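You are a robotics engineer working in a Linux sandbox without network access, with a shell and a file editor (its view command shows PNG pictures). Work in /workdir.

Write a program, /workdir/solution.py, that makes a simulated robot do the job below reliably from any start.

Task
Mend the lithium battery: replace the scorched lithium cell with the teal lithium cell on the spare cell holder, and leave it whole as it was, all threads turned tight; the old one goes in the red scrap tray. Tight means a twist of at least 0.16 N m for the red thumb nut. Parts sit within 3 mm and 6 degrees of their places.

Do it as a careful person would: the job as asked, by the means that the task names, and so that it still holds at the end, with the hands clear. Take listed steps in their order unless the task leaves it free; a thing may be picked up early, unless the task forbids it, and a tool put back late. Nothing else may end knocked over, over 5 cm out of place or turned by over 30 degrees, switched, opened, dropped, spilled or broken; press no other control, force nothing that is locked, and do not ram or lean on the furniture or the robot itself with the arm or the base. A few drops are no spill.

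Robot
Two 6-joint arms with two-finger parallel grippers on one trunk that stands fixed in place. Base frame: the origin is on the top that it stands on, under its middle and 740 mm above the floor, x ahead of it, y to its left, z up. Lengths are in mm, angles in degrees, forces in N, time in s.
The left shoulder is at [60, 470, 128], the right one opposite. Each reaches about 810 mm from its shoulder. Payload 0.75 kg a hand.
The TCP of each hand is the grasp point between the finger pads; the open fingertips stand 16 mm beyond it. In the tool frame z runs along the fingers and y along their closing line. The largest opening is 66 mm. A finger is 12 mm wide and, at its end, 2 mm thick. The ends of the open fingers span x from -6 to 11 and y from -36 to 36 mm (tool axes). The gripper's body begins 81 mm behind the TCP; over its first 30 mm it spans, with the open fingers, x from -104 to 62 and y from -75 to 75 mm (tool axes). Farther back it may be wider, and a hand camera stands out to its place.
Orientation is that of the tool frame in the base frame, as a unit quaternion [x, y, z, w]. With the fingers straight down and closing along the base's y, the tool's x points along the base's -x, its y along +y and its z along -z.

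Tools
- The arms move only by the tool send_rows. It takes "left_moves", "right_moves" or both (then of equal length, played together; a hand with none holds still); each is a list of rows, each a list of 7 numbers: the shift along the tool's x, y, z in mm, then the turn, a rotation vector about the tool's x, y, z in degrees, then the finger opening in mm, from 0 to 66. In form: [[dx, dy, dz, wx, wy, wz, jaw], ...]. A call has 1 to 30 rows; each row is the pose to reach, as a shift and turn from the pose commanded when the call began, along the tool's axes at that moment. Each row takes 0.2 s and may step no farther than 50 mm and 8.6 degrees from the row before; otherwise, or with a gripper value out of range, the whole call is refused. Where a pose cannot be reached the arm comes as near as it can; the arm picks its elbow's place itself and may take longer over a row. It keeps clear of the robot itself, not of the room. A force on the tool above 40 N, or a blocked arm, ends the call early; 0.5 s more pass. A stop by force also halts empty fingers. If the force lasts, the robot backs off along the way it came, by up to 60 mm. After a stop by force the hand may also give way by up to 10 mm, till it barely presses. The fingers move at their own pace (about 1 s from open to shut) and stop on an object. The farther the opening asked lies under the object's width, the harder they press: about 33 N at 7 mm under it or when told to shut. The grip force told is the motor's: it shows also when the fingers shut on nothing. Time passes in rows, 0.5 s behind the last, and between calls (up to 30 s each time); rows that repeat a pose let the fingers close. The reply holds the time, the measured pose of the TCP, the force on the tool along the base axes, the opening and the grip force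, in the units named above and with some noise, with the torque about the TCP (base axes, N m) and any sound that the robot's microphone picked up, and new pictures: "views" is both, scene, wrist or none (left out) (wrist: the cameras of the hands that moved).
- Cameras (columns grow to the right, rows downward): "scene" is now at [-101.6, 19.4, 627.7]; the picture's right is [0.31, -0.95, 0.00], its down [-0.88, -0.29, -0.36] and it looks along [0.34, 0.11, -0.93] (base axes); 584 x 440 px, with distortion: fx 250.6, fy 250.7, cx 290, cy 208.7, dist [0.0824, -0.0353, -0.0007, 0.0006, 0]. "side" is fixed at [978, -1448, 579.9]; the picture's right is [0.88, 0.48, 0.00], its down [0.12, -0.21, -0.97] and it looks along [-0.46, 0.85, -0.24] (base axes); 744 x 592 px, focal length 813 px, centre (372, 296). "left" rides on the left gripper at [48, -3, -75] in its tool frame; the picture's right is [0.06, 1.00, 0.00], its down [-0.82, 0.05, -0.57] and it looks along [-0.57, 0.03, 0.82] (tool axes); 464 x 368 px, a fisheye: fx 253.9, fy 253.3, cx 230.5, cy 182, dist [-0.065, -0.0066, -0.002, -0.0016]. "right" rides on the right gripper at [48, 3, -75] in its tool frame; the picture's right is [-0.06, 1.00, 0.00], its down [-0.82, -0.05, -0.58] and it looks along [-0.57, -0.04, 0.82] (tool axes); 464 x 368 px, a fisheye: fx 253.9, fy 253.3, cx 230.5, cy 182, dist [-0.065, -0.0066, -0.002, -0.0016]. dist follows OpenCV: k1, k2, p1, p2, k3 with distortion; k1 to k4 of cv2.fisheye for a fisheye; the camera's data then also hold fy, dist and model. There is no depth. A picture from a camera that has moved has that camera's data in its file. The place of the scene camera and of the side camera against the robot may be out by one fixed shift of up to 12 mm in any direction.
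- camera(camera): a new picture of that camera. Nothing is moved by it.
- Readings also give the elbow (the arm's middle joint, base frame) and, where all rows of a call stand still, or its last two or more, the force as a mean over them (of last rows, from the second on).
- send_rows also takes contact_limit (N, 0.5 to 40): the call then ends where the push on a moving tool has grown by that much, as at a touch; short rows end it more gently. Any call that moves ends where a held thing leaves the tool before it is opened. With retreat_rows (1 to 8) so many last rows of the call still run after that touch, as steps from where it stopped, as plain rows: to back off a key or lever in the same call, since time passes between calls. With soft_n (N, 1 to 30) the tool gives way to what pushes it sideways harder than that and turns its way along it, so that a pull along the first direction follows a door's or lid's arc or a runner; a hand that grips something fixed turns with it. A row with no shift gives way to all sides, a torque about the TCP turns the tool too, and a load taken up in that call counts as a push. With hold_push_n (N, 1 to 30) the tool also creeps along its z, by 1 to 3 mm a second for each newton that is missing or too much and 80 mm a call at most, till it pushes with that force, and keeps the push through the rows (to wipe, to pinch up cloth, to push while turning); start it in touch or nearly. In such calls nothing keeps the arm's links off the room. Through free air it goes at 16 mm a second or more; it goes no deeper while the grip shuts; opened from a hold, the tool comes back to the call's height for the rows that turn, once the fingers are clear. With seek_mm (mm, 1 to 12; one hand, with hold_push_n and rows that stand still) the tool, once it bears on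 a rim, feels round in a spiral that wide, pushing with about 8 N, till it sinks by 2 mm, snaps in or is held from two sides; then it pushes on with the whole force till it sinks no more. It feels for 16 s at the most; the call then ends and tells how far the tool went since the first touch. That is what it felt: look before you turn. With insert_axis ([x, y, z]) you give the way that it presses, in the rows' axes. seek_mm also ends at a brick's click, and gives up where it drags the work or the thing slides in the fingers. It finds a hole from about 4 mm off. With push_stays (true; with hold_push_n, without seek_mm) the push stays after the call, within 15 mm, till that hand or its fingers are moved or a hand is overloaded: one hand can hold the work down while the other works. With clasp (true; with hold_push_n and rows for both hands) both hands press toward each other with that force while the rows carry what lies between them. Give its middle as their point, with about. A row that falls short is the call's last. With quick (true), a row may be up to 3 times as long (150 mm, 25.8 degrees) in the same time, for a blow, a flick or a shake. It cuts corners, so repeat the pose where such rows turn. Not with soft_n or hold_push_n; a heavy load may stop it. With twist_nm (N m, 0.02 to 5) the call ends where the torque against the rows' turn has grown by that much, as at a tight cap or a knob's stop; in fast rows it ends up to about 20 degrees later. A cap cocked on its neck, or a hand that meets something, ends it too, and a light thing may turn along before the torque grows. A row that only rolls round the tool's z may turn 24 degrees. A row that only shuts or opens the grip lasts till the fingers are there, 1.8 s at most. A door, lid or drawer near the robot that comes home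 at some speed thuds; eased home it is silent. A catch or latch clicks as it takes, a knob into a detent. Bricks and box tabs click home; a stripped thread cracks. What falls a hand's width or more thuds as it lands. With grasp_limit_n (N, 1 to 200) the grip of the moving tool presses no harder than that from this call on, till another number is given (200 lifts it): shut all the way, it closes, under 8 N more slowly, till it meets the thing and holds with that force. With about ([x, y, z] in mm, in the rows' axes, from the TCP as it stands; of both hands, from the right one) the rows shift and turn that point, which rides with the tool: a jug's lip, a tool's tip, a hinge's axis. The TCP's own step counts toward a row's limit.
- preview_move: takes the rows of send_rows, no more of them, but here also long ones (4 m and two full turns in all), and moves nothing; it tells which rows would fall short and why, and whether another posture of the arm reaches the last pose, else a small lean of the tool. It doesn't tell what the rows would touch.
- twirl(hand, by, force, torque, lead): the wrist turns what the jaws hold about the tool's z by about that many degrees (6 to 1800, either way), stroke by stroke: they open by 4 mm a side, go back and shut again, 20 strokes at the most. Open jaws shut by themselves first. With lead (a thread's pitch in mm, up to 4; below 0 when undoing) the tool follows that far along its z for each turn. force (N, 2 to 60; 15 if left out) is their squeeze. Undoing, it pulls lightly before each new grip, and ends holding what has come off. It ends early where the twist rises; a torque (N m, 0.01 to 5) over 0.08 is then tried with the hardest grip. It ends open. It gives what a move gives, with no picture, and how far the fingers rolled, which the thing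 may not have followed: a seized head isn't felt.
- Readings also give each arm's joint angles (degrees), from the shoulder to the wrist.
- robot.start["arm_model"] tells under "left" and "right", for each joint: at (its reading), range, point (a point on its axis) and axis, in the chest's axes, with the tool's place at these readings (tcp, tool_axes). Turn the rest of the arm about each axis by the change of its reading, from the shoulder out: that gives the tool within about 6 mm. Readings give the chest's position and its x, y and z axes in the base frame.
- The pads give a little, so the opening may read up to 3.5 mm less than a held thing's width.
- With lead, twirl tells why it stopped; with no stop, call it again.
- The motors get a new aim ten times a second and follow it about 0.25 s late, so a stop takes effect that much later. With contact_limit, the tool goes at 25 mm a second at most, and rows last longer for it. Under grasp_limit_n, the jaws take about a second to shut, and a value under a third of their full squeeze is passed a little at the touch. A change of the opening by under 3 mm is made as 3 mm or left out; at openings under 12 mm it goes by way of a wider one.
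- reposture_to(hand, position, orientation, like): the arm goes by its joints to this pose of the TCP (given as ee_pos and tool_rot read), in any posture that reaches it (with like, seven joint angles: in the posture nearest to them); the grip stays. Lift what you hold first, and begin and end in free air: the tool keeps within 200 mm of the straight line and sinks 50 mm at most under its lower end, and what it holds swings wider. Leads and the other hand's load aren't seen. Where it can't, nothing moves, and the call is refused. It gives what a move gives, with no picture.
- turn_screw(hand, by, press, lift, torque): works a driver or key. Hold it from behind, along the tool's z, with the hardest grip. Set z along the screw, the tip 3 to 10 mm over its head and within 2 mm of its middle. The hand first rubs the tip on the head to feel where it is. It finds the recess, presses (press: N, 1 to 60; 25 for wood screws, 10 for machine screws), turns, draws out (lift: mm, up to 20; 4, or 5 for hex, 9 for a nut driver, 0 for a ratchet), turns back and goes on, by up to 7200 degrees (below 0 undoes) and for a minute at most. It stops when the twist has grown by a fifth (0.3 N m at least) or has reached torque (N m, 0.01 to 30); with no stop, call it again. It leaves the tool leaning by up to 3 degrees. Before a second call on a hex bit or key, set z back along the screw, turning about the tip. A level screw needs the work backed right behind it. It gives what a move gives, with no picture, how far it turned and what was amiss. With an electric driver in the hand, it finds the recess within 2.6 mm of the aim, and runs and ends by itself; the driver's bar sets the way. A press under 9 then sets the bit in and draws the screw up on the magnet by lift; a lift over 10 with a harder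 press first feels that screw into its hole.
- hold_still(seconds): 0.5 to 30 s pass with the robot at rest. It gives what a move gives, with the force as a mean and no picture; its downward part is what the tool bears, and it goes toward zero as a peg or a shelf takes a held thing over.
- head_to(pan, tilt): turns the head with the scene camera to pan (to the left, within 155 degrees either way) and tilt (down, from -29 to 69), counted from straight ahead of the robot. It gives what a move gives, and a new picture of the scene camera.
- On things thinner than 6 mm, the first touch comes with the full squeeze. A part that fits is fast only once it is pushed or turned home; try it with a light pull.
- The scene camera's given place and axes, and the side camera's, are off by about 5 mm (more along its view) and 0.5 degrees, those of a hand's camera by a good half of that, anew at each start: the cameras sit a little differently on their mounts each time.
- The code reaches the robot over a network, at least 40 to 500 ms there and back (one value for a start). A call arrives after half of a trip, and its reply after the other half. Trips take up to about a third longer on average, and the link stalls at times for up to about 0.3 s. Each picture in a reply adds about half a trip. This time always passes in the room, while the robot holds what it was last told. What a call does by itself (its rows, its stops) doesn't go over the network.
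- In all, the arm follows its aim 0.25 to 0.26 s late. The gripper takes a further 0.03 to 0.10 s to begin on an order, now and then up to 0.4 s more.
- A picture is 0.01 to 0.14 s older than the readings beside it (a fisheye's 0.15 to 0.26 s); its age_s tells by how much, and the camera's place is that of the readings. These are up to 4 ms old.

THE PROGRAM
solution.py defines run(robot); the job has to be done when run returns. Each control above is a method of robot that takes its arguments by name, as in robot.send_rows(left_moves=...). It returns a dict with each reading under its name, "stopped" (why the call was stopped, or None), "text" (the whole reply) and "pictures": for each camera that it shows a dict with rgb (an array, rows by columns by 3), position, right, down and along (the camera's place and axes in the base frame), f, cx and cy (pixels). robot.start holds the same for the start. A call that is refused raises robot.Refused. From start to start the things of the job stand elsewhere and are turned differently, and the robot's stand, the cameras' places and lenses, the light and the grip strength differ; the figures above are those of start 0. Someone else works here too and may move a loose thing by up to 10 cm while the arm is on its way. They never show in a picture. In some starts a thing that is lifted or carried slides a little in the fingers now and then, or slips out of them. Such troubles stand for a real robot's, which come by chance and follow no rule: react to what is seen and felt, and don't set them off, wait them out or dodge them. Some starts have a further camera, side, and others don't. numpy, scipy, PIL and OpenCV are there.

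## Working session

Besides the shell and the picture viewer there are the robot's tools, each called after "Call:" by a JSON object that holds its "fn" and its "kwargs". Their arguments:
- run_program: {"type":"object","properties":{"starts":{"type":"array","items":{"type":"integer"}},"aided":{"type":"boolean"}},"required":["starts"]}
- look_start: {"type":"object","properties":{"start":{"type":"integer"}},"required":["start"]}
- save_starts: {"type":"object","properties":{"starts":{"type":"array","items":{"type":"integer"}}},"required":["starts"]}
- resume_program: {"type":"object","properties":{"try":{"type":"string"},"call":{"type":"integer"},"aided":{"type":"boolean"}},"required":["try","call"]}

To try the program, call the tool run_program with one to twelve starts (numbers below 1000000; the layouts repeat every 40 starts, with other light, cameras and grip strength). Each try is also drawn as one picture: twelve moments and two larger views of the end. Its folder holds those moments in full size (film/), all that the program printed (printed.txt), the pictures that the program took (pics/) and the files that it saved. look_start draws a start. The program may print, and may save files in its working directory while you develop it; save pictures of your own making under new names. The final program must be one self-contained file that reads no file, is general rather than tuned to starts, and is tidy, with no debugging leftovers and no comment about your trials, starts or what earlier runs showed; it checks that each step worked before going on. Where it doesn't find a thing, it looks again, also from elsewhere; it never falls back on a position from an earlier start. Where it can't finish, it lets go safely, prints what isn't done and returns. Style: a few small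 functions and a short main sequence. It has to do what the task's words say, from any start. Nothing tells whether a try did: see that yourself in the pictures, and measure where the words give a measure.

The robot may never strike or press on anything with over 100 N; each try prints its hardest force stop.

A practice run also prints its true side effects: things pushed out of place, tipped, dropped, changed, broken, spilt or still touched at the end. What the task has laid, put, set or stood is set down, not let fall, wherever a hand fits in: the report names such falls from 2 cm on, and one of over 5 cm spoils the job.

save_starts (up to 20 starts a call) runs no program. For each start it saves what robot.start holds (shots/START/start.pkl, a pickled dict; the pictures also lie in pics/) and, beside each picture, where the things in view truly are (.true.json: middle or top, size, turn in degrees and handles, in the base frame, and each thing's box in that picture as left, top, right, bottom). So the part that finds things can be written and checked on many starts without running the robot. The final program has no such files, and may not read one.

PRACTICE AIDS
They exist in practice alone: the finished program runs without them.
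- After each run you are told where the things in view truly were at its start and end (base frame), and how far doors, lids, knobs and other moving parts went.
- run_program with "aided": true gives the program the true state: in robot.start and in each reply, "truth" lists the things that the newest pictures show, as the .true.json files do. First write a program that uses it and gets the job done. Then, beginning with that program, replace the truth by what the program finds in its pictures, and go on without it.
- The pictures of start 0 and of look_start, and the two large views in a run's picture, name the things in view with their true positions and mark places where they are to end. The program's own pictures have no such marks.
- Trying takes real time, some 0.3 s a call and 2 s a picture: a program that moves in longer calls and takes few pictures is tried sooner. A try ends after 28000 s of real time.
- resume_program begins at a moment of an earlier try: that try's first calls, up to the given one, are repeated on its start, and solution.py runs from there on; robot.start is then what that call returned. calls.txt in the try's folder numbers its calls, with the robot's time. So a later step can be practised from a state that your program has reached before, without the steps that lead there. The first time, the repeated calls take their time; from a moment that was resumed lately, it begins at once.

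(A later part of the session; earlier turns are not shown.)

```bash
cd /workdir; ls; wc -l src/*.py; cat src/exp11.py
```

```text
__pycache__
calfing2.py
ctx.sh
dims.py
ed.py
lg.py
mk.py
mkres.py
mont.py
old
pics
runs
sc.py
shots
show.py
showtruth.py
solution.py
src
start0
stats.py
t1.py
t10.py
t11.py
t2.py
t3.py
t30.py
t31.py
t32.py
t33.py
t34.py
t4.py
t40.py
t41.py
t42.py
t43.py
t44.py
t5.py
t6.py
t7.py
t8.py
t9.py
tr.py
v
   254 src/arm.py
    39 src/base0.py
    28 src/bundle.py
    45 src/cam.py
    11 src/exp10.py
    33 src/exp11.py
    28 src/exp2.py
    33 src/exp3.py
    12 src/exp4.py
    16 src/exp5.py
    26 src/exp6.py
    18 src/exp7.py
    21 src/exp8.py
    23 src/exp9.py
    20 src/fit0.py
    80 src/fit1.py
    84 src/geo.py
   557 src/job.py
    25 src/kin0.py
    14 src/parts.py
    83 src/rec.py
     2 src/saved.py
    89 src/scene.py
   204 src/vis.py
  1745 total

def board_z(job, arm):
    arm.grip(arm.jaw, views='both')
    return [(int(x['centre'][2]), x['tilt']) for k in ('board', 'hood') for x in arm.reply.get('truth', []) if k in x['name']]

def lifts(job):
    hood = job.layers[-1]; arm = job.nearest(job.place(hood)); rng = np.random.default_rng(1)
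    job.survey()
    job.approach(arm, hood, hood.grasps())
    seat = arm.T.copy()
    for i in range(36):
        off = np.array([(0, 0), (1.5, 0), (-1.5, 0), (0, 1.5), (0, -1.5), (0, 0)][i % 6]); yaw = (0, 0, 0, 0, 0, 1.5)[i % 6]
        stride = (6, 6, 2)[i // 6 % 3]
        goal = seat @ flat(*off, 0, yaw)
        arm.move(goal, 1.5, 8)
        arm.grip(0)
        start = arm.T.copy()
        arm.step(raised(start, 23), stride)
        z = board_z(job, arm); out = [z]
        if z[0][0] > 85 and len(z) > 1:
            arm.step(raised(start, 19), 4); out.append(board_z(job, arm))
        print('lift', i, off, yaw, stride, out)
        arm.move(raised(seat, 12), .8, 6)
        arm.step(raised(seat, -.5), 3)
        if abs(gap(seat, arm.T)[2]) > 3: print('not down', gap(seat, arm.T)); arm.step(raised(seat, 14)); arm.move(raised(seat, 12), .8, 6); arm.step(raised(seat, -.5), 3)
        arm.grip(hood.opening)
        if i % 3 == 2:
            arm.step(raised(arm.T, 32), 10); job.sight(arm, hood, 5)
            seat = job.place(hood) @ max(hood.grasps(), key=lambda g: (job.place(hood) @ g)[:3, 0] @ seat[:3, 0])
            arm.move(raised(seat, 14), 1.5, 12)

def steps(job):
    return [('x', print)] * 3 + [('lifts', lifts, job)]
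```

Call:
{"fn": "resume_program", "kwargs": {"try": "027_start41", "call": 118, "aided": true}}

```text
start 41: the program ran to its end; ended at 948 s after 376 calls; force stops 0; side effects: none; picture: runs/031_start41/film.png
truly, at the start (base frame, mm): battery base middle [266.0, -79.0, 52.0], turned -112.0 degrees; teal lithium cell middle [278.0, -49.0, 41.0], turned -112.0 degrees; teal lithium cell middle [270.0, -69.0, 41.0], turned -112.0 degrees; teal lithium cell middle [233.0, -273.0, 33.0], turned 140.0 degrees; teal lithium cell middle [255.0, -108.0, 41.0], turned -112.0 degrees; grey battery hood middle [266.0, -79.0, 78.0], turned -112.0 degrees; red thumb nut middle [288.0, -23.0, 102.0], turned -112.0 degrees; red thumb nut middle [244.0, -135.0, 102.0], turned -112.0 degrees; scorched lithium cell middle [262.0, -89.0, 41.0], turned -112.0 degrees; red scrap tray top [241.0, 162.0, 4.0], turned -81.0 degrees; battery leaflet middle [459.0, -59.0, 133.0], turned -88.0 degrees; red scrap tray middle [241.0, 162.0, 14.0], turned -81.0 degrees; spare cell holder middle [293.0, -240.0, 11.0], turned -96.0 degrees; yellow polishing cloth middle [423.0, 310.0, 18.0], its own corners [[497.0, 290.0, 1.0], [512.0, 374.0, 7.0], [339.0, 287.0, 1.0], [414.0, 184.0, 1.0]], 29% lying open
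truly, at the end (base frame, mm): battery base middle [267.0, -79.0, 52.0], turned -109.0 degrees; teal lithium cell middle [278.0, -50.0, 41.0], turned -109.0 degrees; teal lithium cell middle [271.0, -69.0, 41.0], turned -109.0 degrees; teal lithium cell middle [233.0, -273.0, 33.0], turned 140.0 degrees; teal lithium cell middle [257.0, -109.0, 41.0], turned -110.0 degrees; grey battery hood middle [267.0, -80.0, 78.0], turned -109.0 degrees; red thumb nut middle [140.0, -250.0, 7.0], turned 74.0 degrees; red thumb nut middle [102.0, -201.0, 7.0], turned 133.0 degrees; scorched lithium cell middle [264.0, -89.0, 41.0], turned -110.0 degrees; red scrap tray top [241.0, 162.0, 4.0], turned -81.0 degrees; spare cell holder middle [293.0, -240.0, 11.0], turned -96.0 degrees; yellow polishing cloth middle [423.0, 310.0, 18.0], its own corners [[497.0, 290.0, 1.0], [512.0, 374.0, 7.0], [339.0, 287.0, 1.0], [414.0, 184.0, 1.0]], 29% lying open; red scrap tray middle [241.0, 162.0, 14.0], turned -81.0 degrees
The battery is mended.
```

```bash
cd /workdir; grep -E "lift|not down" runs/031_start41/debug.txt; cat src/job.py
```

```text
lift 0 [0 0] 0 6 [[(82, 0), (96, 1)]]
lift 1 [1.5 0. ] 0 6 [[(82, 0), (97, 0)]]
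lift 2 [-1.5  0. ] 0 6 [[(97, 0)]]
lift 3 [0.  1.5] 0 6 [[(82, 0), (98, 0)]]
lift 4 [ 0.  -1.5] 0 6 [[(82, 0), (98, 0)]]
lift 5 [0 0] 1.5 6 [[(82, 0), (98, 1)]]
lift 6 [0 0] 0 6 [[(82, 0), (97, 0)]]
lift 7 [1.5 0. ] 0 6 [[(82, 0), (98, 0)]]
lift 8 [-1.5  0. ] 0 6 [[(82, 0), (97, 0)]]
lift 9 [0.  1.5] 0 6 [[(82, 0), (97, 0)]]
lift 10 [ 0.  -1.5] 0 6 [[(101, 0), (97, 0)], [(101, 0), (96, 0)]]
lift 11 [0 0] 1.5 6 [[(82, 0), (98, 0)]]
lift 12 [0 0] 0 2 [[(82, 0), (98, 1)]]
lift 13 [1.5 0. ] 0 2 [[(82, 0), (97, 1)]]
lift 14 [-1.5  0. ] 0 2 [[(82, 0), (97, 0)]]
lift 15 [0.  1.5] 0 2 [[(82, 0), (97, 0)]]
lift 16 [ 0.  -1.5] 0 2 [[(82, 0), (98, 0)]]
lift 17 [0 0] 1.5 2 [[(82, 0), (97, 0)]]
lift 18 [0 0] 0 6 [[(82, 0), (97, 0)]]
lift 19 [1.5 0. ] 0 6 [[(82, 0), (98, 0)]]
lift 20 [-1.5  0. ] 0 6 [[(82, 0), (98, 0)]]
lift 21 [0.  1.5] 0 6 [[(82, 0), (97, 0)]]
lift 22 [ 0.  -1.5] 0 6 [[(103, 0), (98, 1)], [(101, 0), (97, 0)]]
lift 23 [0 0] 1.5 6 [[(102, 0), (97, 1)], [(82, 0), (97, 0)]]
lift 24 [0 0] 0 6 [[(82, 0), (97, 1)]]
lift 25 [1.5 0. ] 0 6 [[(82, 0), (97, 0)]]
lift 26 [-1.5  0. ] 0 6 [[(82, 0), (97, 0)]]
lift 27 [0.  1.5] 0 6 [[(82, 0), (98, 0)]]
lift 28 [ 0.  -1.5] 0 6 [[(82, 0), (97, 0)]]
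lift 29 [0 0] 1.5 6 [[(82, 0), (97, 0)]]
lift 30 [0 0] 0 2 [[(82, 0), (96, 0)]]
lift 31 [1.5 0. ] 0 2 [[(82, 0), (97, 0)]]
lift 32 [-1.5  0. ] 0 2 [[(97, 0)]]
lift 33 [0.  1.5] 0 2 [[(82, 0), (97, 0)]]
lift 34 [ 0.  -1.5] 0 2 [[(82, 0), (96, 1)]]
lift 35 [0 0] 1.5 2 [[(82, 0), (99, 0)]]
from arm import *
# ---------------------------------------------------------------- the things of the job

BODY = np.r_[grid([-104, -60, -20, 20, 62], [-75, -38, 0, 38, 75], [-81]), [[62, 0, -62], [62, 0, -140], [62, 0, -200]]]
FINGERS = np.array([(x, side * y, z) for side in (1, -1) for x, y, z in ((2, 2, 16), (2, 14, -10), (2, 40, -45))])
LYING = pose((32.5, 0, 9), (0, -90, 0))
REVERSED = pose((0, 0, 65), (180, 0, 0))
ACROSS = pose((9, 0, 38), (0, 90, 0)) @ DOWN
ASLANT = pose((10.5, 0, 56), (0, 60, 0)) @ DOWN @ flat(yaw=180)
THREAD_START, OVER_POSTS = 100.3, 114


class Part:
    """A thing with its pose T, which is None while it sits at its seat in the battery.

    Its foot meets guides at the heights of the gates. It is taken at grip above the foot, where it has that width."""

    def __init__(self, name, shape, seat=(0, 0, 0), gates=(), grip=0, width=0):
        self.name, self.shape, self.seat, self.gates, self.grip, self.width = name, shape, pose(seat), gates, grip, width
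        self.T, self.opening, self.round, self.is_cell = None, width + 18, shape[0, 0] > 0, shape is CELL
        self.least_match = .3 if self.is_cell else .5

    def lies(self):
        return self.T is not None and self.T[2, 2] < .5

    def look(self, T):
        """Its shape as it shows in a pose: a lying cell is lit along its side, and its ends mirror the bench."""
        if T[2, 2] > .5:
            return self.shape
        return np.array([rod(0, 0, 0, 65, 17.5, 1.35 * self.shape[0, 7:])] + [rod(0, 0, z, z + .1, 15.5, BENCH) for z in (-.1, 65)])

    def grasps(self):
        """Poses of the tool, in the part's frame, in which it can be taken from above."""
        if self.lies():
            return [ACROSS, REVERSED @ ACROSS]
        return [flat(0, 0, self.grip, yaw) @ DOWN for yaw in range(0, 360, 20 if self.round and self.T is not None else 180)]


class Workplace:
    """Where everything is, and the ways of finding that out."""

    def __init__(self, robot):
        self.robot, self.arms, self.offset = robot, [Arm(robot, side) for side in ('left', 'right')], np.eye(4)
        *self.cells, self.spare = [Part('cell', CELL, (x, 0, 8), (73, 24, 16), 54, 18) for x in (*SOCKETS, 0)]
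        self.spare.name = 'spare cell'
        self.layers = [Part('spacer', SPACER, (0, 0, 64), (104, 72), 19, 30),
                       Part('board', BOARD, (0, 0, 73), (104, 81), 24, 18),
                       Part('hood', HOOD, (0, 0, 60), (104, 68), 32, 41)]
        self.nuts = [Part('nut', NUT, (x, 0, 96), (104,), 18.5, 23) for x in (60, -60)]
        self.parts = self.cells + self.layers + self.nuts
        self.battery, self.tray = Part('battery', BASE), Part('tray', TRAY)
        self.restack()

    def stack(self, without=None):
        return np.vstack([BASE] + [shifted(p.shape, p.seat[:3, 3]) for p in self.parts if p.T is None and p is not without])

    def restack(self):
        self.battery.shape = self.stack()

    def place(self, part):
        return self.battery.T @ part.seat if part.T is None else part.T

    def loose(self):
        """Everything that is known to stand on the bench by itself."""
        things = {self.battery, self.tray, self.spare, *self.parts} - {arm.held for arm in self.arms}
        return [thing for thing in things if thing.T is not None]

    def nearest(self, T):
        return min(self.arms, key=lambda arm: arm.excess(T[:3, 3]))

    def travel(self, arm, goal):
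        self.clear_away(arm)
        arm.travel(goal)

    def clear_away(self, but=None):
        for arm in self.arms:
            if arm is not but and norm(gap(arm.home, arm.T)) > 60:
                arm.travel(arm.home)

    def rate(self, arm, goal, roll=0):
        """How good a pose of the tool is: much room round the hand, and the wrist near this roll."""
        q = arm.joints_for(goal)
        if q is None or arm.joints_for(arm.within_reach(raised(goal, 35))) is None:
            return -999
        return min(self.bench.room(apply(goal, BODY)), 30) - abs(q[[3, 5]] - [0, roll]).sum() / 15

    def facing(self, arm, T, height, yaws=range(0, 360, 30)):
        """The place of T, turned by whichever of the yaws suits the hand that high above it."""
        options = [flat(*T[:2, 3], 0, yaw_of(T) + yaw) for yaw in yaws]
        return max(options, key=lambda option: self.rate(arm, arm.within_reach(raised(option, height) @ DOWN)))

    def look_at(self, arm, T, height, back):
        """A picture from the hand's camera, taken that far back from a place along its x, or as near as can be."""
        eye = arm.within_reach(flat(*T[:2, 3], height, yaw_of(T)) @ pose((48 - back, 0, 0))) @ pose((-48, 0, 0))
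        arm.jaw = 0 if arm.held else 66
        self.travel(arm, flat(*eye[:3, 3], bearing(T[:3, 3] - eye[:3, 3])) @ pose((48, 0, 0)) @ DOWN)
        return arm.view()

    def survey(self, pan=0):
        """Maps the bench from the scene camera, with the arms out of its way."""
        self.clear_away()
        view = View(self.robot.head_to(pan=pan, tilt=66)['pictures']['scene'])
        view.T = self.offset @ view.T
        self.bench = Bench(view, [(thing.shape, thing.T) for thing in self.loose()])
        REC.notes.append(('survey', len(REC.log) - 1, view.T, [(thing.shape, thing.T) for thing in self.loose()]))  #DEV
        return view

    def guesses(self, view, thing, allowed=True):
        """Score and likeliest pose in a picture for each way in which a thing can rest."""
        allowed = allowed & (self.bench.space[..., 25] > 0)
        for other in self.loose():
            if other is not thing:
                allowed &= covered(apply(other.T, corners(other.shape))) == 0
        rests = ((np.eye(4), 45), (LYING, 12)) if thing.is_cell else ((np.eye(4), 16),)
        return [find(view, thing.shape, rest, ring, allowed) for rest, ring in rests]

    def sightings(self, thing):
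        """Where the scene camera takes a thing to be, likeliest pose first, for each turn of the head."""
        for pan in (0, 35, -35):
            view = self.survey(pan)
            guesses = sorted(self.guesses(view, thing), key=lambda guess: -guess[0])
            print('scene', thing.name, [(round(float(s), 2), T[:3, 3]) for s, T in guesses])  #DEV
            if guesses[0][0] > (.15 if thing.round else .5):
                yield [T if thing.round else view.settle(thing.shape, T, 24, 90)[1] for _, T in guesses]

    def confirm(self, thing, near, hints=()):
        """Looks for a thing round a place with a hand's camera, and notes its pose if it is there."""
        arm = self.nearest(near)
        REC.tag = 'confirm ' + thing.name  #DEV
        view = self.look_at(arm, self.facing(arm, near, 230), 230, 65)
        guesses = [(score, T) for score, T in self.guesses(view, thing, norm(MAP - near[:2, 3]) < 130) if score > .35]
        guesses += [(.3, T) for T in hints if T[2, 2] > .5]
        fits = [(score, *self.settle(arm, view, thing, T, 25)) for score, T in guesses]
        print('   confirm', thing.name, [(round(float(s), 2), round(float(m), 2), T[:3, 3]) for s, m, T in fits], REC.brief(thing.name, near))  #DEV
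        fits = [(score + match, T) for score, match, T in fits if match > thing.least_match]
        if fits:
            T = best(fits)[1]
            turned = not thing.round and T[:3, 0] @ (T if thing is self.tray else self.place(thing))[:3, 0] < 0
            thing.T = T @ flat(yaw=180 * turned)
            self.restack()
        return bool(fits)

    def search(self, thing):
        """Finds a thing anywhere on the bench: from the head first, then by going over it with the hands."""
        if any(self.confirm(thing, hints[0], hints) for hints in self.sightings(thing)):
            return
        last = (self.battery.T if thing.T is None else thing.T)[:2, 3]
        places = [place for place in grid(range(0, 400, 110), range(-330, 331, 165)) if self.bench.room(np.array([[*place, 200]])) > 90]
        if not any(self.confirm(thing, flat(*place)) for place in [last] + sorted(places, key=lambda place: norm(place - last))):
            raise Trouble('the %s is nowhere to be seen' % thing.name, thing)

    def settle(self, arm, view, thing, guess, reach):
        """Match and pose of a thing near the guess in a picture of the hand's camera."""
        shape, others = thing.look(guess), [(arm.held.shape, arm.T @ arm.hold)] if arm.held else []
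        lies = guess[2, 2] < .5
        turn, rise = reach / 2 if lies or not thing.round else 0, .01 if lies or thing is self.battery else 2
        fits = [view.settle(shape, guess, reach * share, turn * share, others, rise) for share in (.25, 1)]
        if self.layers[-1] is thing or self.layers[-1].T is None and thing is self.battery:
            fits += [view.settle(shape, best(fits)[1] @ flat(slot), 0, turn, others, rise) for slot in (7, -7)]
        REC.notes.append(('fit', len(REC.log) - 1, shape, guess, best(fits)[1], reach, turn, others, best(fits)[0]))  #DEV
        return best(fits)

    def sight(self, arm, part, reach):
        """Corrects the pose of a part, or of the battery that it sits in, from the hand's camera."""
        thing = self.battery if part.T is None else part
        REC.tag = 'sight %s %d' % (part.name, reach)  #DEV
        match, T = self.settle(arm, arm.view(), thing, thing.T, reach)
        print('  ', REC.tag, thing.name, gap(T, thing.T)[[0, 1, 2, 5]], '%.2f' % match)  #DEV
        if match < thing.least_match:
            raise Trouble('the %s is not where it was' % thing.name, thing)
        thing.T = T

    def check_hold(self, arm):
        """Measures how the held part sits in the fingers; tells whether that could be seen."""
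        def fit(slide):
            tool = arm.T @ to_pose(slide)
            return view.fit(part.look(guess), tool @ arm.hold, tool, 3, 1, [5, 2, 4, 2, 5, 2], [(self.battery.shape, self.battery.T)])

        REC.tag = 'hold ' + arm.held.name  #DEV
        part, view, guess = arm.held, arm.view(), arm.T @ arm.hold
        match, T = fit(np.zeros(6))
        if match < .55:
            slid = best(map(fit, grid([-6, 0, 6], [0], span(12, 6), [0], span(15, 15), [0])))
            print('   slid %.2f %.2f' % (match, slid[0]), to_vector(inv(guess) @ slid[1]))  #DEV
            match, T = best([(match, T), (slid[0] - .1, slid[1])])
        before, after = (view.pixels(apply(inv(view.T) @ P, corners(part.shape))) for P in (guess, T))
        print('  ', REC.tag, to_vector(inv(guess) @ T), 'z %.1f' % (inv(arm.T) @ T)[2, 3], '%.2f' % match, arm.width, 'px %.1f' % norm(after - before).max(), REC.off(part, T))  #DEV
        REC.notes.append(('hold', len(REC.log) - 1, part.look(guess), guess, T, [(self.battery.shape, self.battery.T)], match))  #DEV
        if match > .45 and norm(after - before).max() > 1.2:
            arm.hold = inv(arm.T) @ T
        return match > .45

    def find_plus_end(self, arm):
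        """Tells by its pale ring whether the near end of a cell held across is the plus end, and notes which is."""
        REC.tag = 'ends'  #DEV
        view, near = arm.view(), arm.hold if arm.hold[0, 2] > 0 else arm.hold @ REVERSED
        ring = view.sample(view.pixels(apply(inv(arm.mount) @ near, grid([0], [-5.7, 5.7], 65 + span(2, .25)))))
        redness = tint(ring)[:, 0].reshape(2, -1).max(1).min() - np.median(tint(view.image[view.mask > 0])[:, 0])
        print('   redness %.2f' % redness)  #DEV
        arm.hold = near if redness > .03 else near @ REVERSED

    def check_seat(self, arm, part):
        """Makes sure that a part sits in its place in the battery."""
        self.sight(arm, part, 6)
        REC.tag = 'seat ' + part.name  #DEV
        view, seat, others = arm.view(), self.place(part), [(self.stack(without=part), self.battery.T)]
        starts = [raised(seat, height) for height in (0, 7, 14)]
        match, T = best(view.fit(part.shape, start, start, 3, 0, [3, 3, 3, 1, 2, 2], others) for start in starts)
        print('  ', REC.tag, to_vector(inv(seat) @ T), '%.2f' % match, REC.off(part, T))  #DEV
        REC.notes.append(('hold', len(REC.log) - 1, part.shape, seat, T, others, match))  #DEV
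        if match < .5 or norm(gap(T, seat)[:3]) > 3:
            raise Trouble('the %s does not sit in its place' % part.name)

    def calibrate(self, arm, doubt):
        """Learns an arm's errors by looking at the battery from several sides."""
        arm.find_mount()
        guess, sights, shape, slack = self.battery.T, [], self.battery.shape, [30, 30, 10, 4, 4, 8]
        heading = yaw_of(self.facing(arm, guess, 200, (0, 180)))
        for swing, height, back in ((0, 206, 67), (0, 161, 57), (60, 196, 37), (-60, 196, 37), (0, 246, 105)):
            REC.tag = 'cal'  #DEV
            view = self.look_at(arm, flat(*self.battery.T[:3, 3], heading + swing), height, back)
            T = view.fit(shape, self.battery.T, raised(self.battery.T, 100), *((12, 4) if sights else (45, 10)), slack)[1]
            if not sights:
                tilted = [T @ pose((0, 0, 100), tilt) @ pose((0, 0, -100)) for tilt in grid(span(4.5, 4.5), span(4.5, 4.5), [0])]
                T = best(view.fit(shape, T, raised(T, 100), 3, 1, slack) for T in tilted)[1]
            match, T = view.fit(shape, T, T, 0, 0, slack)
            print('   cal', to_vector(inv(self.battery.T) @ T), '%.2f' % match)  #DEV
            sights.append((arm.q, inv(view.T) @ T, view.weight))
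            if match < .5:
                raise Trouble('the battery is not where it was')
< truncated lines 267-295 >
...n serve with all the grasps."""
        half = abs(apply(rest, corners(part.shape))).max(0)
        hand = np.r_[BODY, FINGERS + np.sign(FINGERS) * [0, part.opening / 2, 0]]
        points = np.vstack([grid(span(half[0], half[0] / 6), span(half[1], half[1]), [0])] + [apply(rest @ g, hand) for g in grasps])
        options = grid(MAP[::3, 0, 0], span(400, 12), [0])
        for arm in arms:
            options = options[(arm.excess(options + [0, 0, 90]) < 0) & (norm(options[:, :2] - arm.shoulder) > 230)]
        yaws, away = np.arange(0, 360, 20), options[:, :2] - arms[0].shoulder
        room = np.stack([self.bench.room(options[:, None] + apply(flat(yaw=yaw), points)) for yaw in yaws], 1)
        score = np.minimum(room, 26) - abs(wrap(yaws + yaw_of(rest @ grasps[0]) - bearing(away)[:, None])) / 40
        score -= (norm(options - self.battery.T[:3, 3]) + norm(away))[:, None] / 60
        for i, j in zip(*np.unravel_index(np.argsort(-score, None)[:1500], score.shape)):
            T = flat(*options[i], yaws[j]) @ rest
            if room[i, j] > 6 and all(arms[0].joints_for(T @ grasp, 12) is not None for grasp in grasps):
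                print('   spot', part.name, options[i], yaws[j], room[i, j])  #DEV
                return T
        raise Trouble('there is no room to put the %s down' % part.name)

    def approach(self, arm, part, grasps):
        """Brings the open fingers round a part."""
        def goal(above=0):
            return raised(self.place(part), above) @ grasp

        places = [self.place(part)] + [self.battery.T @ part.seat] * (part in self.layers)
        grasp, arm.jaw = max(grasps, key=lambda grasp: sum(self.rate(arm, T @ grasp) for T in places)), 66
        self.travel(arm, goal() @ pose((25, 0, 0)))
        self.sight(arm, part, 25)
        arm.jaw = part.opening
        arm.move(arm.within_reach(goal(32)), 2.5)
        self.sight(arm, part, 5)
        arm.move(goal(14), 1.5, 12)
        arm.move(goal(), 1.5, 8)

    def take(self, arm, part, grasps=None):
        """Closes the fingers on a part and draws it straight up, off its guides."""
        self.approach(arm, part, grasps or part.grasps())
        T = self.unscrew(arm, part) if part in self.nuts and part.T is None else self.place(part)
        arm.grip(0)
        if abs(arm.width - part.width) > 5:
            raise Trouble('the fingers have missed the %s' % part.name, part)
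        rise = 25 if part.T is not None else part.gates[0] + 8 - part.seat[2, 3]
        part.T, arm.held, arm.hold = T, part, inv(arm.T) @ T
        self.restack()
        arm.step(raised(arm.T, rise), 6)
        self.check_hold(arm)

    def bring(self, part, target):
        """Gets a part into a hand that reaches the target too, by way of the bench if need be; gives that arm."""
        if part is self.spare and part.lies():
            self.stand_up(part)
        places = np.array([self.place(part)[:3, 3] + [0, 0, part.grip + (80 if part.T is None else 30)], target])
        arm = min(self.arms, key=lambda arm: arm.excess(places).max())
        if arm.excess(places).max() > 0:
            giver, arm = sorted(self.arms, key=lambda arm: arm.excess(places[0]))
            self.survey()
            self.take(giver, part)
            self.park(giver, arm)
        self.take(arm, part)
        return arm

    def let_go(self, arm, part, T):
        part.T, arm.held = T, None
        self.restack()
        arm.grip(part.opening)
        arm.step(arm.within_reach(raised(arm.T, 32)), 10)

    def set_down(self, arm, T):
        self.travel(arm, T @ inv(arm.hold))
        arm.move(raised(T, 20) @ inv(arm.hold), 4)
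        self.check_hold(arm)
        arm.move(raised(T, 6) @ inv(arm.hold), 2.5, 8)
        arm.step(raised(T, -1) @ inv(arm.hold), 3)
        self.let_go(arm, arm.held, T)

    def park(self, *arms):
        """Sets down what the first of the arms holds, where all of them reach it."""
        arm, part = arms[0], arms[0].held
        self.set_down(arm, self.spot(arms, part, LYING if abs(arm.hold[2, 2]) < .3 else np.eye(4), [inv(arm.hold)]))
        self.sight(arm, part, 8)

    def stand_up(self, cell):
        """Lays a lying cell where the slanted hand gets at its plus end, and stands it on the other."""
        arm = self.nearest(cell.T)
        self.survey()
        self.take(arm, cell)
        self.find_plus_end(arm)
        self.set_down(arm, self.spot([arm], cell, LYING, [ASLANT, inv(arm.hold)]))
        self.take(arm, cell, [ASLANT])
        self.park(arm)

    def lower(self, arm, seat, bottom):
        """Lowers the held part past its gates to the bottom; tells whether it got there."""
        def goal(height):
            return raised(seat, height - arm.held.seat[2, 3]) @ inv(arm.hold)

        def height():
            return -gap(goal(0), arm.T)[2]

        for gate in arm.held.gates:
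            if height() > gate + 4:
                arm.move(goal(gate + 4), .8, 6)
            before = to_vector(inv(seat) @ arm.T @ arm.hold)[:2]  #DEV
            aim = max(gate - 9, bottom - 1)
            for _ in range(3):
                free = arm.step(goal(aim), 2)
                print('   gate', gate, before, to_vector(inv(seat) @ arm.T @ arm.hold)[[0, 1, 5]], 'at %.1f' % height(), REC.z(arm))  #DEV
                if not free or height() < (gate + aim) / 2 - .5:
                    break
            if height() > (gate + aim) / 2:
                return False
        self.check_hold(arm)
        return height() < bottom + 4.5

    def feel_hood(self, arm):
        """Measures how far down the held nut reaches by touching the hood below it."""
        start, ray, top = arm.T, arm.hold[:3, 3] - arm.mount[:3, 3], arm.held.seat[2, 3]
        for height, stride in ((4, 6), (-3.5, 2)):
            arm.step(raised(start, top + height - (start @ arm.hold)[2, 3]), stride)
        print('   feel %.1f' % ((arm.T @ arm.hold)[2, 3] - top))  #DEV
        arm.hold = pose(ray / ray[2] * ((arm.T @ arm.hold)[2, 3] + .3 - top)) @ arm.hold
        arm.step(start, 6)

    def insert(self, arm, bottom):
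        """Brings the held part over the battery and down its guides until its foot is at the bottom."""
        def above(aside=(0, 0, 0)):
            return arm.within_reach(self.battery.T @ pose(aside) @ raised(part.seat, OVER_POSTS - part.seat[2, 3]) @ inv(arm.hold))

        part, is_nut = arm.held, arm.held in self.nuts
        asides = [(0, side * 3.5 * part.shape[0, 5], 0) for side in (1, -1)]
        if part.round:
            seats = [flat(*part.seat[:3, 3], yaw - yaw_of(inv(arm.hold))) for yaw in range(0, 360, 20 if is_nut else 180)]
            part.seat = max(seats, key=lambda seat: self.rate(arm, self.battery.T @ seat @ inv(arm.hold), -120 * is_nut))
            asides = [(-part.seat[0, 3] / 2 if is_nut else -30 * (part.seat @ inv(arm.hold))[0, 0], 0, 0)]
        aside = max(asides, key=lambda aside: self.rate(arm, above(aside)))
        self.travel(arm, above(aside))
        self.sight(arm, self.battery, 25)
        for nudge in ((0, 0), (0, 0), (0, 0), (1.2, 0), (-1.2, 0), (0, 1.2), (0, -1.2)):
            arm.move(above(aside), 3)
            self.sight(arm, self.battery, 6)
            if not self.check_hold(arm) or abs(gap(above(), arm.T)[3:5]).max() > 25:
                raise Trouble('the %s has shifted in the fingers' % part.name)
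            if is_nut:
                self.feel_hood(arm)
            arm.move(above(), 2)
            if self.lower(arm, self.battery.T @ part.seat @ flat(*nudge), bottom):
                return
            arm.step(arm.within_reach(raised(arm.T, OVER_POSTS - (arm.T @ arm.hold)[2, 3])), 6)
        raise Trouble('the %s does not go into its place' % part.name)

    def stroke(self, arm, nut, T, sense, pace=23.5, **options):
        """Winds the open hand back, centres it on the nut at T and turns that; gives its new pose and the angle."""
        arm.roll(-sense * arm.leeway(-sense), nut.opening, views='wrist')
        REC.tag = 'stroke'  #DEV
        match, seen = best(arm.view().settle(NUT, T, reach, 0) for reach in (3, 8))
        if match < .45:
            raise Trouble('the nut is not between the fingers', self.battery)
        print('   off', gap(seen, T)[:3], end='')  #DEV
        T = flat(*(seen if norm(gap(seen, T)[:2]) > 2.5 else T)[:2, 3], seen[2, 3], yaw_of(arm.T))
        self.battery.T = flat(*gap(T, self.place(nut))[:2]) @ self.battery.T
        if norm(gap(raised(T, nut.grip), arm.T)[:3]) > 2:
            arm.move(raised(T, nut.grip) @ DOWN, 1.3)
        start = arm.q[5]
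        arm.roll(sense * arm.leeway(sense), 0, pace, **options)
        print(' stroke %.0f z %.1f m %.2f w %.1f' % (arm.q[5] - start, T[2, 3], match, arm.width), '%.2f' % arm.twist(), REC.nut(T))  #DEV
        return flat(*T[:3, 3], yaw_of(arm.T)), abs(arm.q[5] - start)

    def unscrew(self, arm, nut):
        """Turns a nut until it has risen off its thread; gives its pose."""
        T, total = self.place(nut), 0
        while total < 3600:
            T, angle = self.stroke(arm, nut, T, -1)
            total += max(angle, 90)
            if total > 2200 and T[2, 3] - self.battery.T[2, 3] > THREAD_START - 1.5:
                return T
        raise Trouble('the nut does not come off')

    def screw_on(self, arm, nut):
        """Starts the held nut on its thread and turns it until the twist, less the drag of the wrist, is tight."""
        arm.roll(arm.leeway(1), 0, twist_nm=.2)
        T, arm.held, nut.T, drags = flat(*(arm.T @ arm.hold)[:3, 3]), None, None, []
        self.restack()
        for _ in range(14):
            T = self.stroke(arm, nut, T, 1, 15, twist_nm=.15)[0]
            if not arm.reply['stopped']:
                drags.append(arm.twist())
            elif drags and arm.tighten(np.median(drags)) and T[2, 3] - self.battery.T[2, 3] < THREAD_START - 2:
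                return
        raise Trouble('the nut does not come tight')

    # ------------------------------------------------------------ steps

    def remove(self, part):
        if part.T is None:
            arm = self.nearest(self.place(part))
            self.survey()
            self.take(arm, part)
            self.park(arm)

    def pick_out(self):
        """Finds the scorched cell in the opened battery."""
        arm = self.nearest(self.battery.T)
        view, greens = self.look_at(arm, self.facing(arm, self.battery.T, 150, (90, -90)), 150, 93), []
        match, T = self.settle(arm, view, self.battery, self.battery.T, 25)
        for cell in self.cells:
            pixels = view.pixels(apply(inv(view.T) @ T @ cell.seat, grid([-3, 0, 3], [0], [25, 35, 45])))
            greens.append(-np.median(tint(view.sample(pixels))[:, 0]))
        print('greens', np.array(greens), '%.2f' % match)  #DEV
        if match < .33 or np.sort(greens)[1] - min(greens) < .3:
            raise Trouble('no cell looks scorched', self.battery)
        self.old = self.cells[int(np.argmin(greens))]
        self.old.name, self.old.shape, self.spare.seat = 'scorched cell', SCORCHED, self.old.seat
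        self.parts.insert(0, self.spare)
        self.restack()

    def look_into_tray(self, arm):
        """Corrects the pose of the tray; tells whether something lies in it."""
        view = self.look_at(arm, self.facing(arm, self.tray.T, 190), 190, 45)
        self.sight(arm, self.tray, 30)
        pixels = view.pixels(apply(inv(view.T) @ self.tray.T, grid(span(54, 3), span(39, 3), [8])))
        print('   tray', np.mean((view.sample(pixels, likeness(view, RED))[:, 0] < .5) & view.shows(pixels)))  #DEV
        return np.mean((view.sample(pixels, likeness(view, RED))[:, 0] < .5) & view.shows(pixels)) > .04

    def scrap(self):
        """Lays the scorched cell into the tray."""
        if self.old in self.loose() and self.look_into_tray(self.nearest(self.tray.T)):
            return
        arm = self.bring(self.old, self.tray.T[:3, 3] + [0, 0, 84])
        self.look_into_tray(arm)
        rest = raised(LYING, 4) if abs(arm.hold[2, 2]) < .3 else pose((25, 0, 12), (0, -55, 0))
        poses = [self.tray.T @ flat(yaw=yaw) @ rest for yaw in range(0, 360, 20)]
        self.set_down(arm, max(poses, key=lambda T: self.rate(arm, T @ inv(arm.hold))))
        if not self.look_into_tray(arm):
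            raise Trouble('the scorched cell is not in the tray', self.old)

    def refit(self, part):
        arm = self.bring(part, apply(self.battery.T, [*part.seat[:2, 3], OVER_POSTS + min(part.grip, 28)]))
        self.insert(arm, THREAD_START if part in self.nuts else part.seat[2, 3])
        if part in self.nuts:
            self.screw_on(arm, part)
        self.let_go(arm, part, None)
        self.check_seat(arm, part)

    def recover(self, lost):
        """Frees and lifts the hands, and looks for what has gone astray."""
        for arm in self.arms:
            if arm.held and arm.held is lost:
                lost.T, arm.held = arm.T @ arm.hold, None
                if norm(gap(self.battery.T @ lost.seat, lost.T)[:2]) < 5:
                    lost.T, lost = None, None
                self.restack()
            if not arm.held and arm.T[2, 3] < 200:
                arm.grip(min(arm.width + 18, 66))
                arm.step(arm.within_reach(raised(arm.T, 45)), 10)
        self.free_hands()
        if lost:
            self.search(lost)

    def attempt(self, step, *arguments):
        """Does a step, trying again from the state that a failure leaves; tells whether it worked."""
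        trouble = None
        for _ in range(5):
            try:
                if trouble:
                    self.recover(trouble.thing)
                step(*arguments)
                return True
            except Trouble as error:
                print('Trouble:', error)
                print('   at call', REC.base + len(REC.log) - 1, 't=%.0f' % REC.last['time'])  #DEV
                trouble = error
        return False

    def free_hands(self):
        """Sets down whatever is held, and takes the hands away."""
        for arm in self.arms:
            if arm.held:
                self.survey()
                self.park(arm)
        self.clear_away()


def steps(job):
    outside_in = job.nuts + job.layers[::-1]
    return ([('find the things', job.prepare)]
            + [('take off the ' + part.name, job.remove, part) for part in outside_in]
            + [('find the scorched cell', job.pick_out), ('put it into the tray', job.scrap)]
            + [('fit the ' + part.name, job.refit, part) for part in [job.spare] + outside_in[::-1]])


def run(robot):
    job = Job(robot)
    job, first = restore(robot, job)  #DEV
    todo = steps(job)
    todo = todo[first:]; count = len(steps(job))  #DEV
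    while todo and job.attempt(*todo[0][1:]):
        todo.pop(0)
        state(job, count - len(todo), todo[0][0] if todo else 'end')  #DEV
    job.attempt(job.free_hands)
    print('Not done: ' + ', '.join(step[0] for step in todo) if todo else 'The battery is mended.')
```

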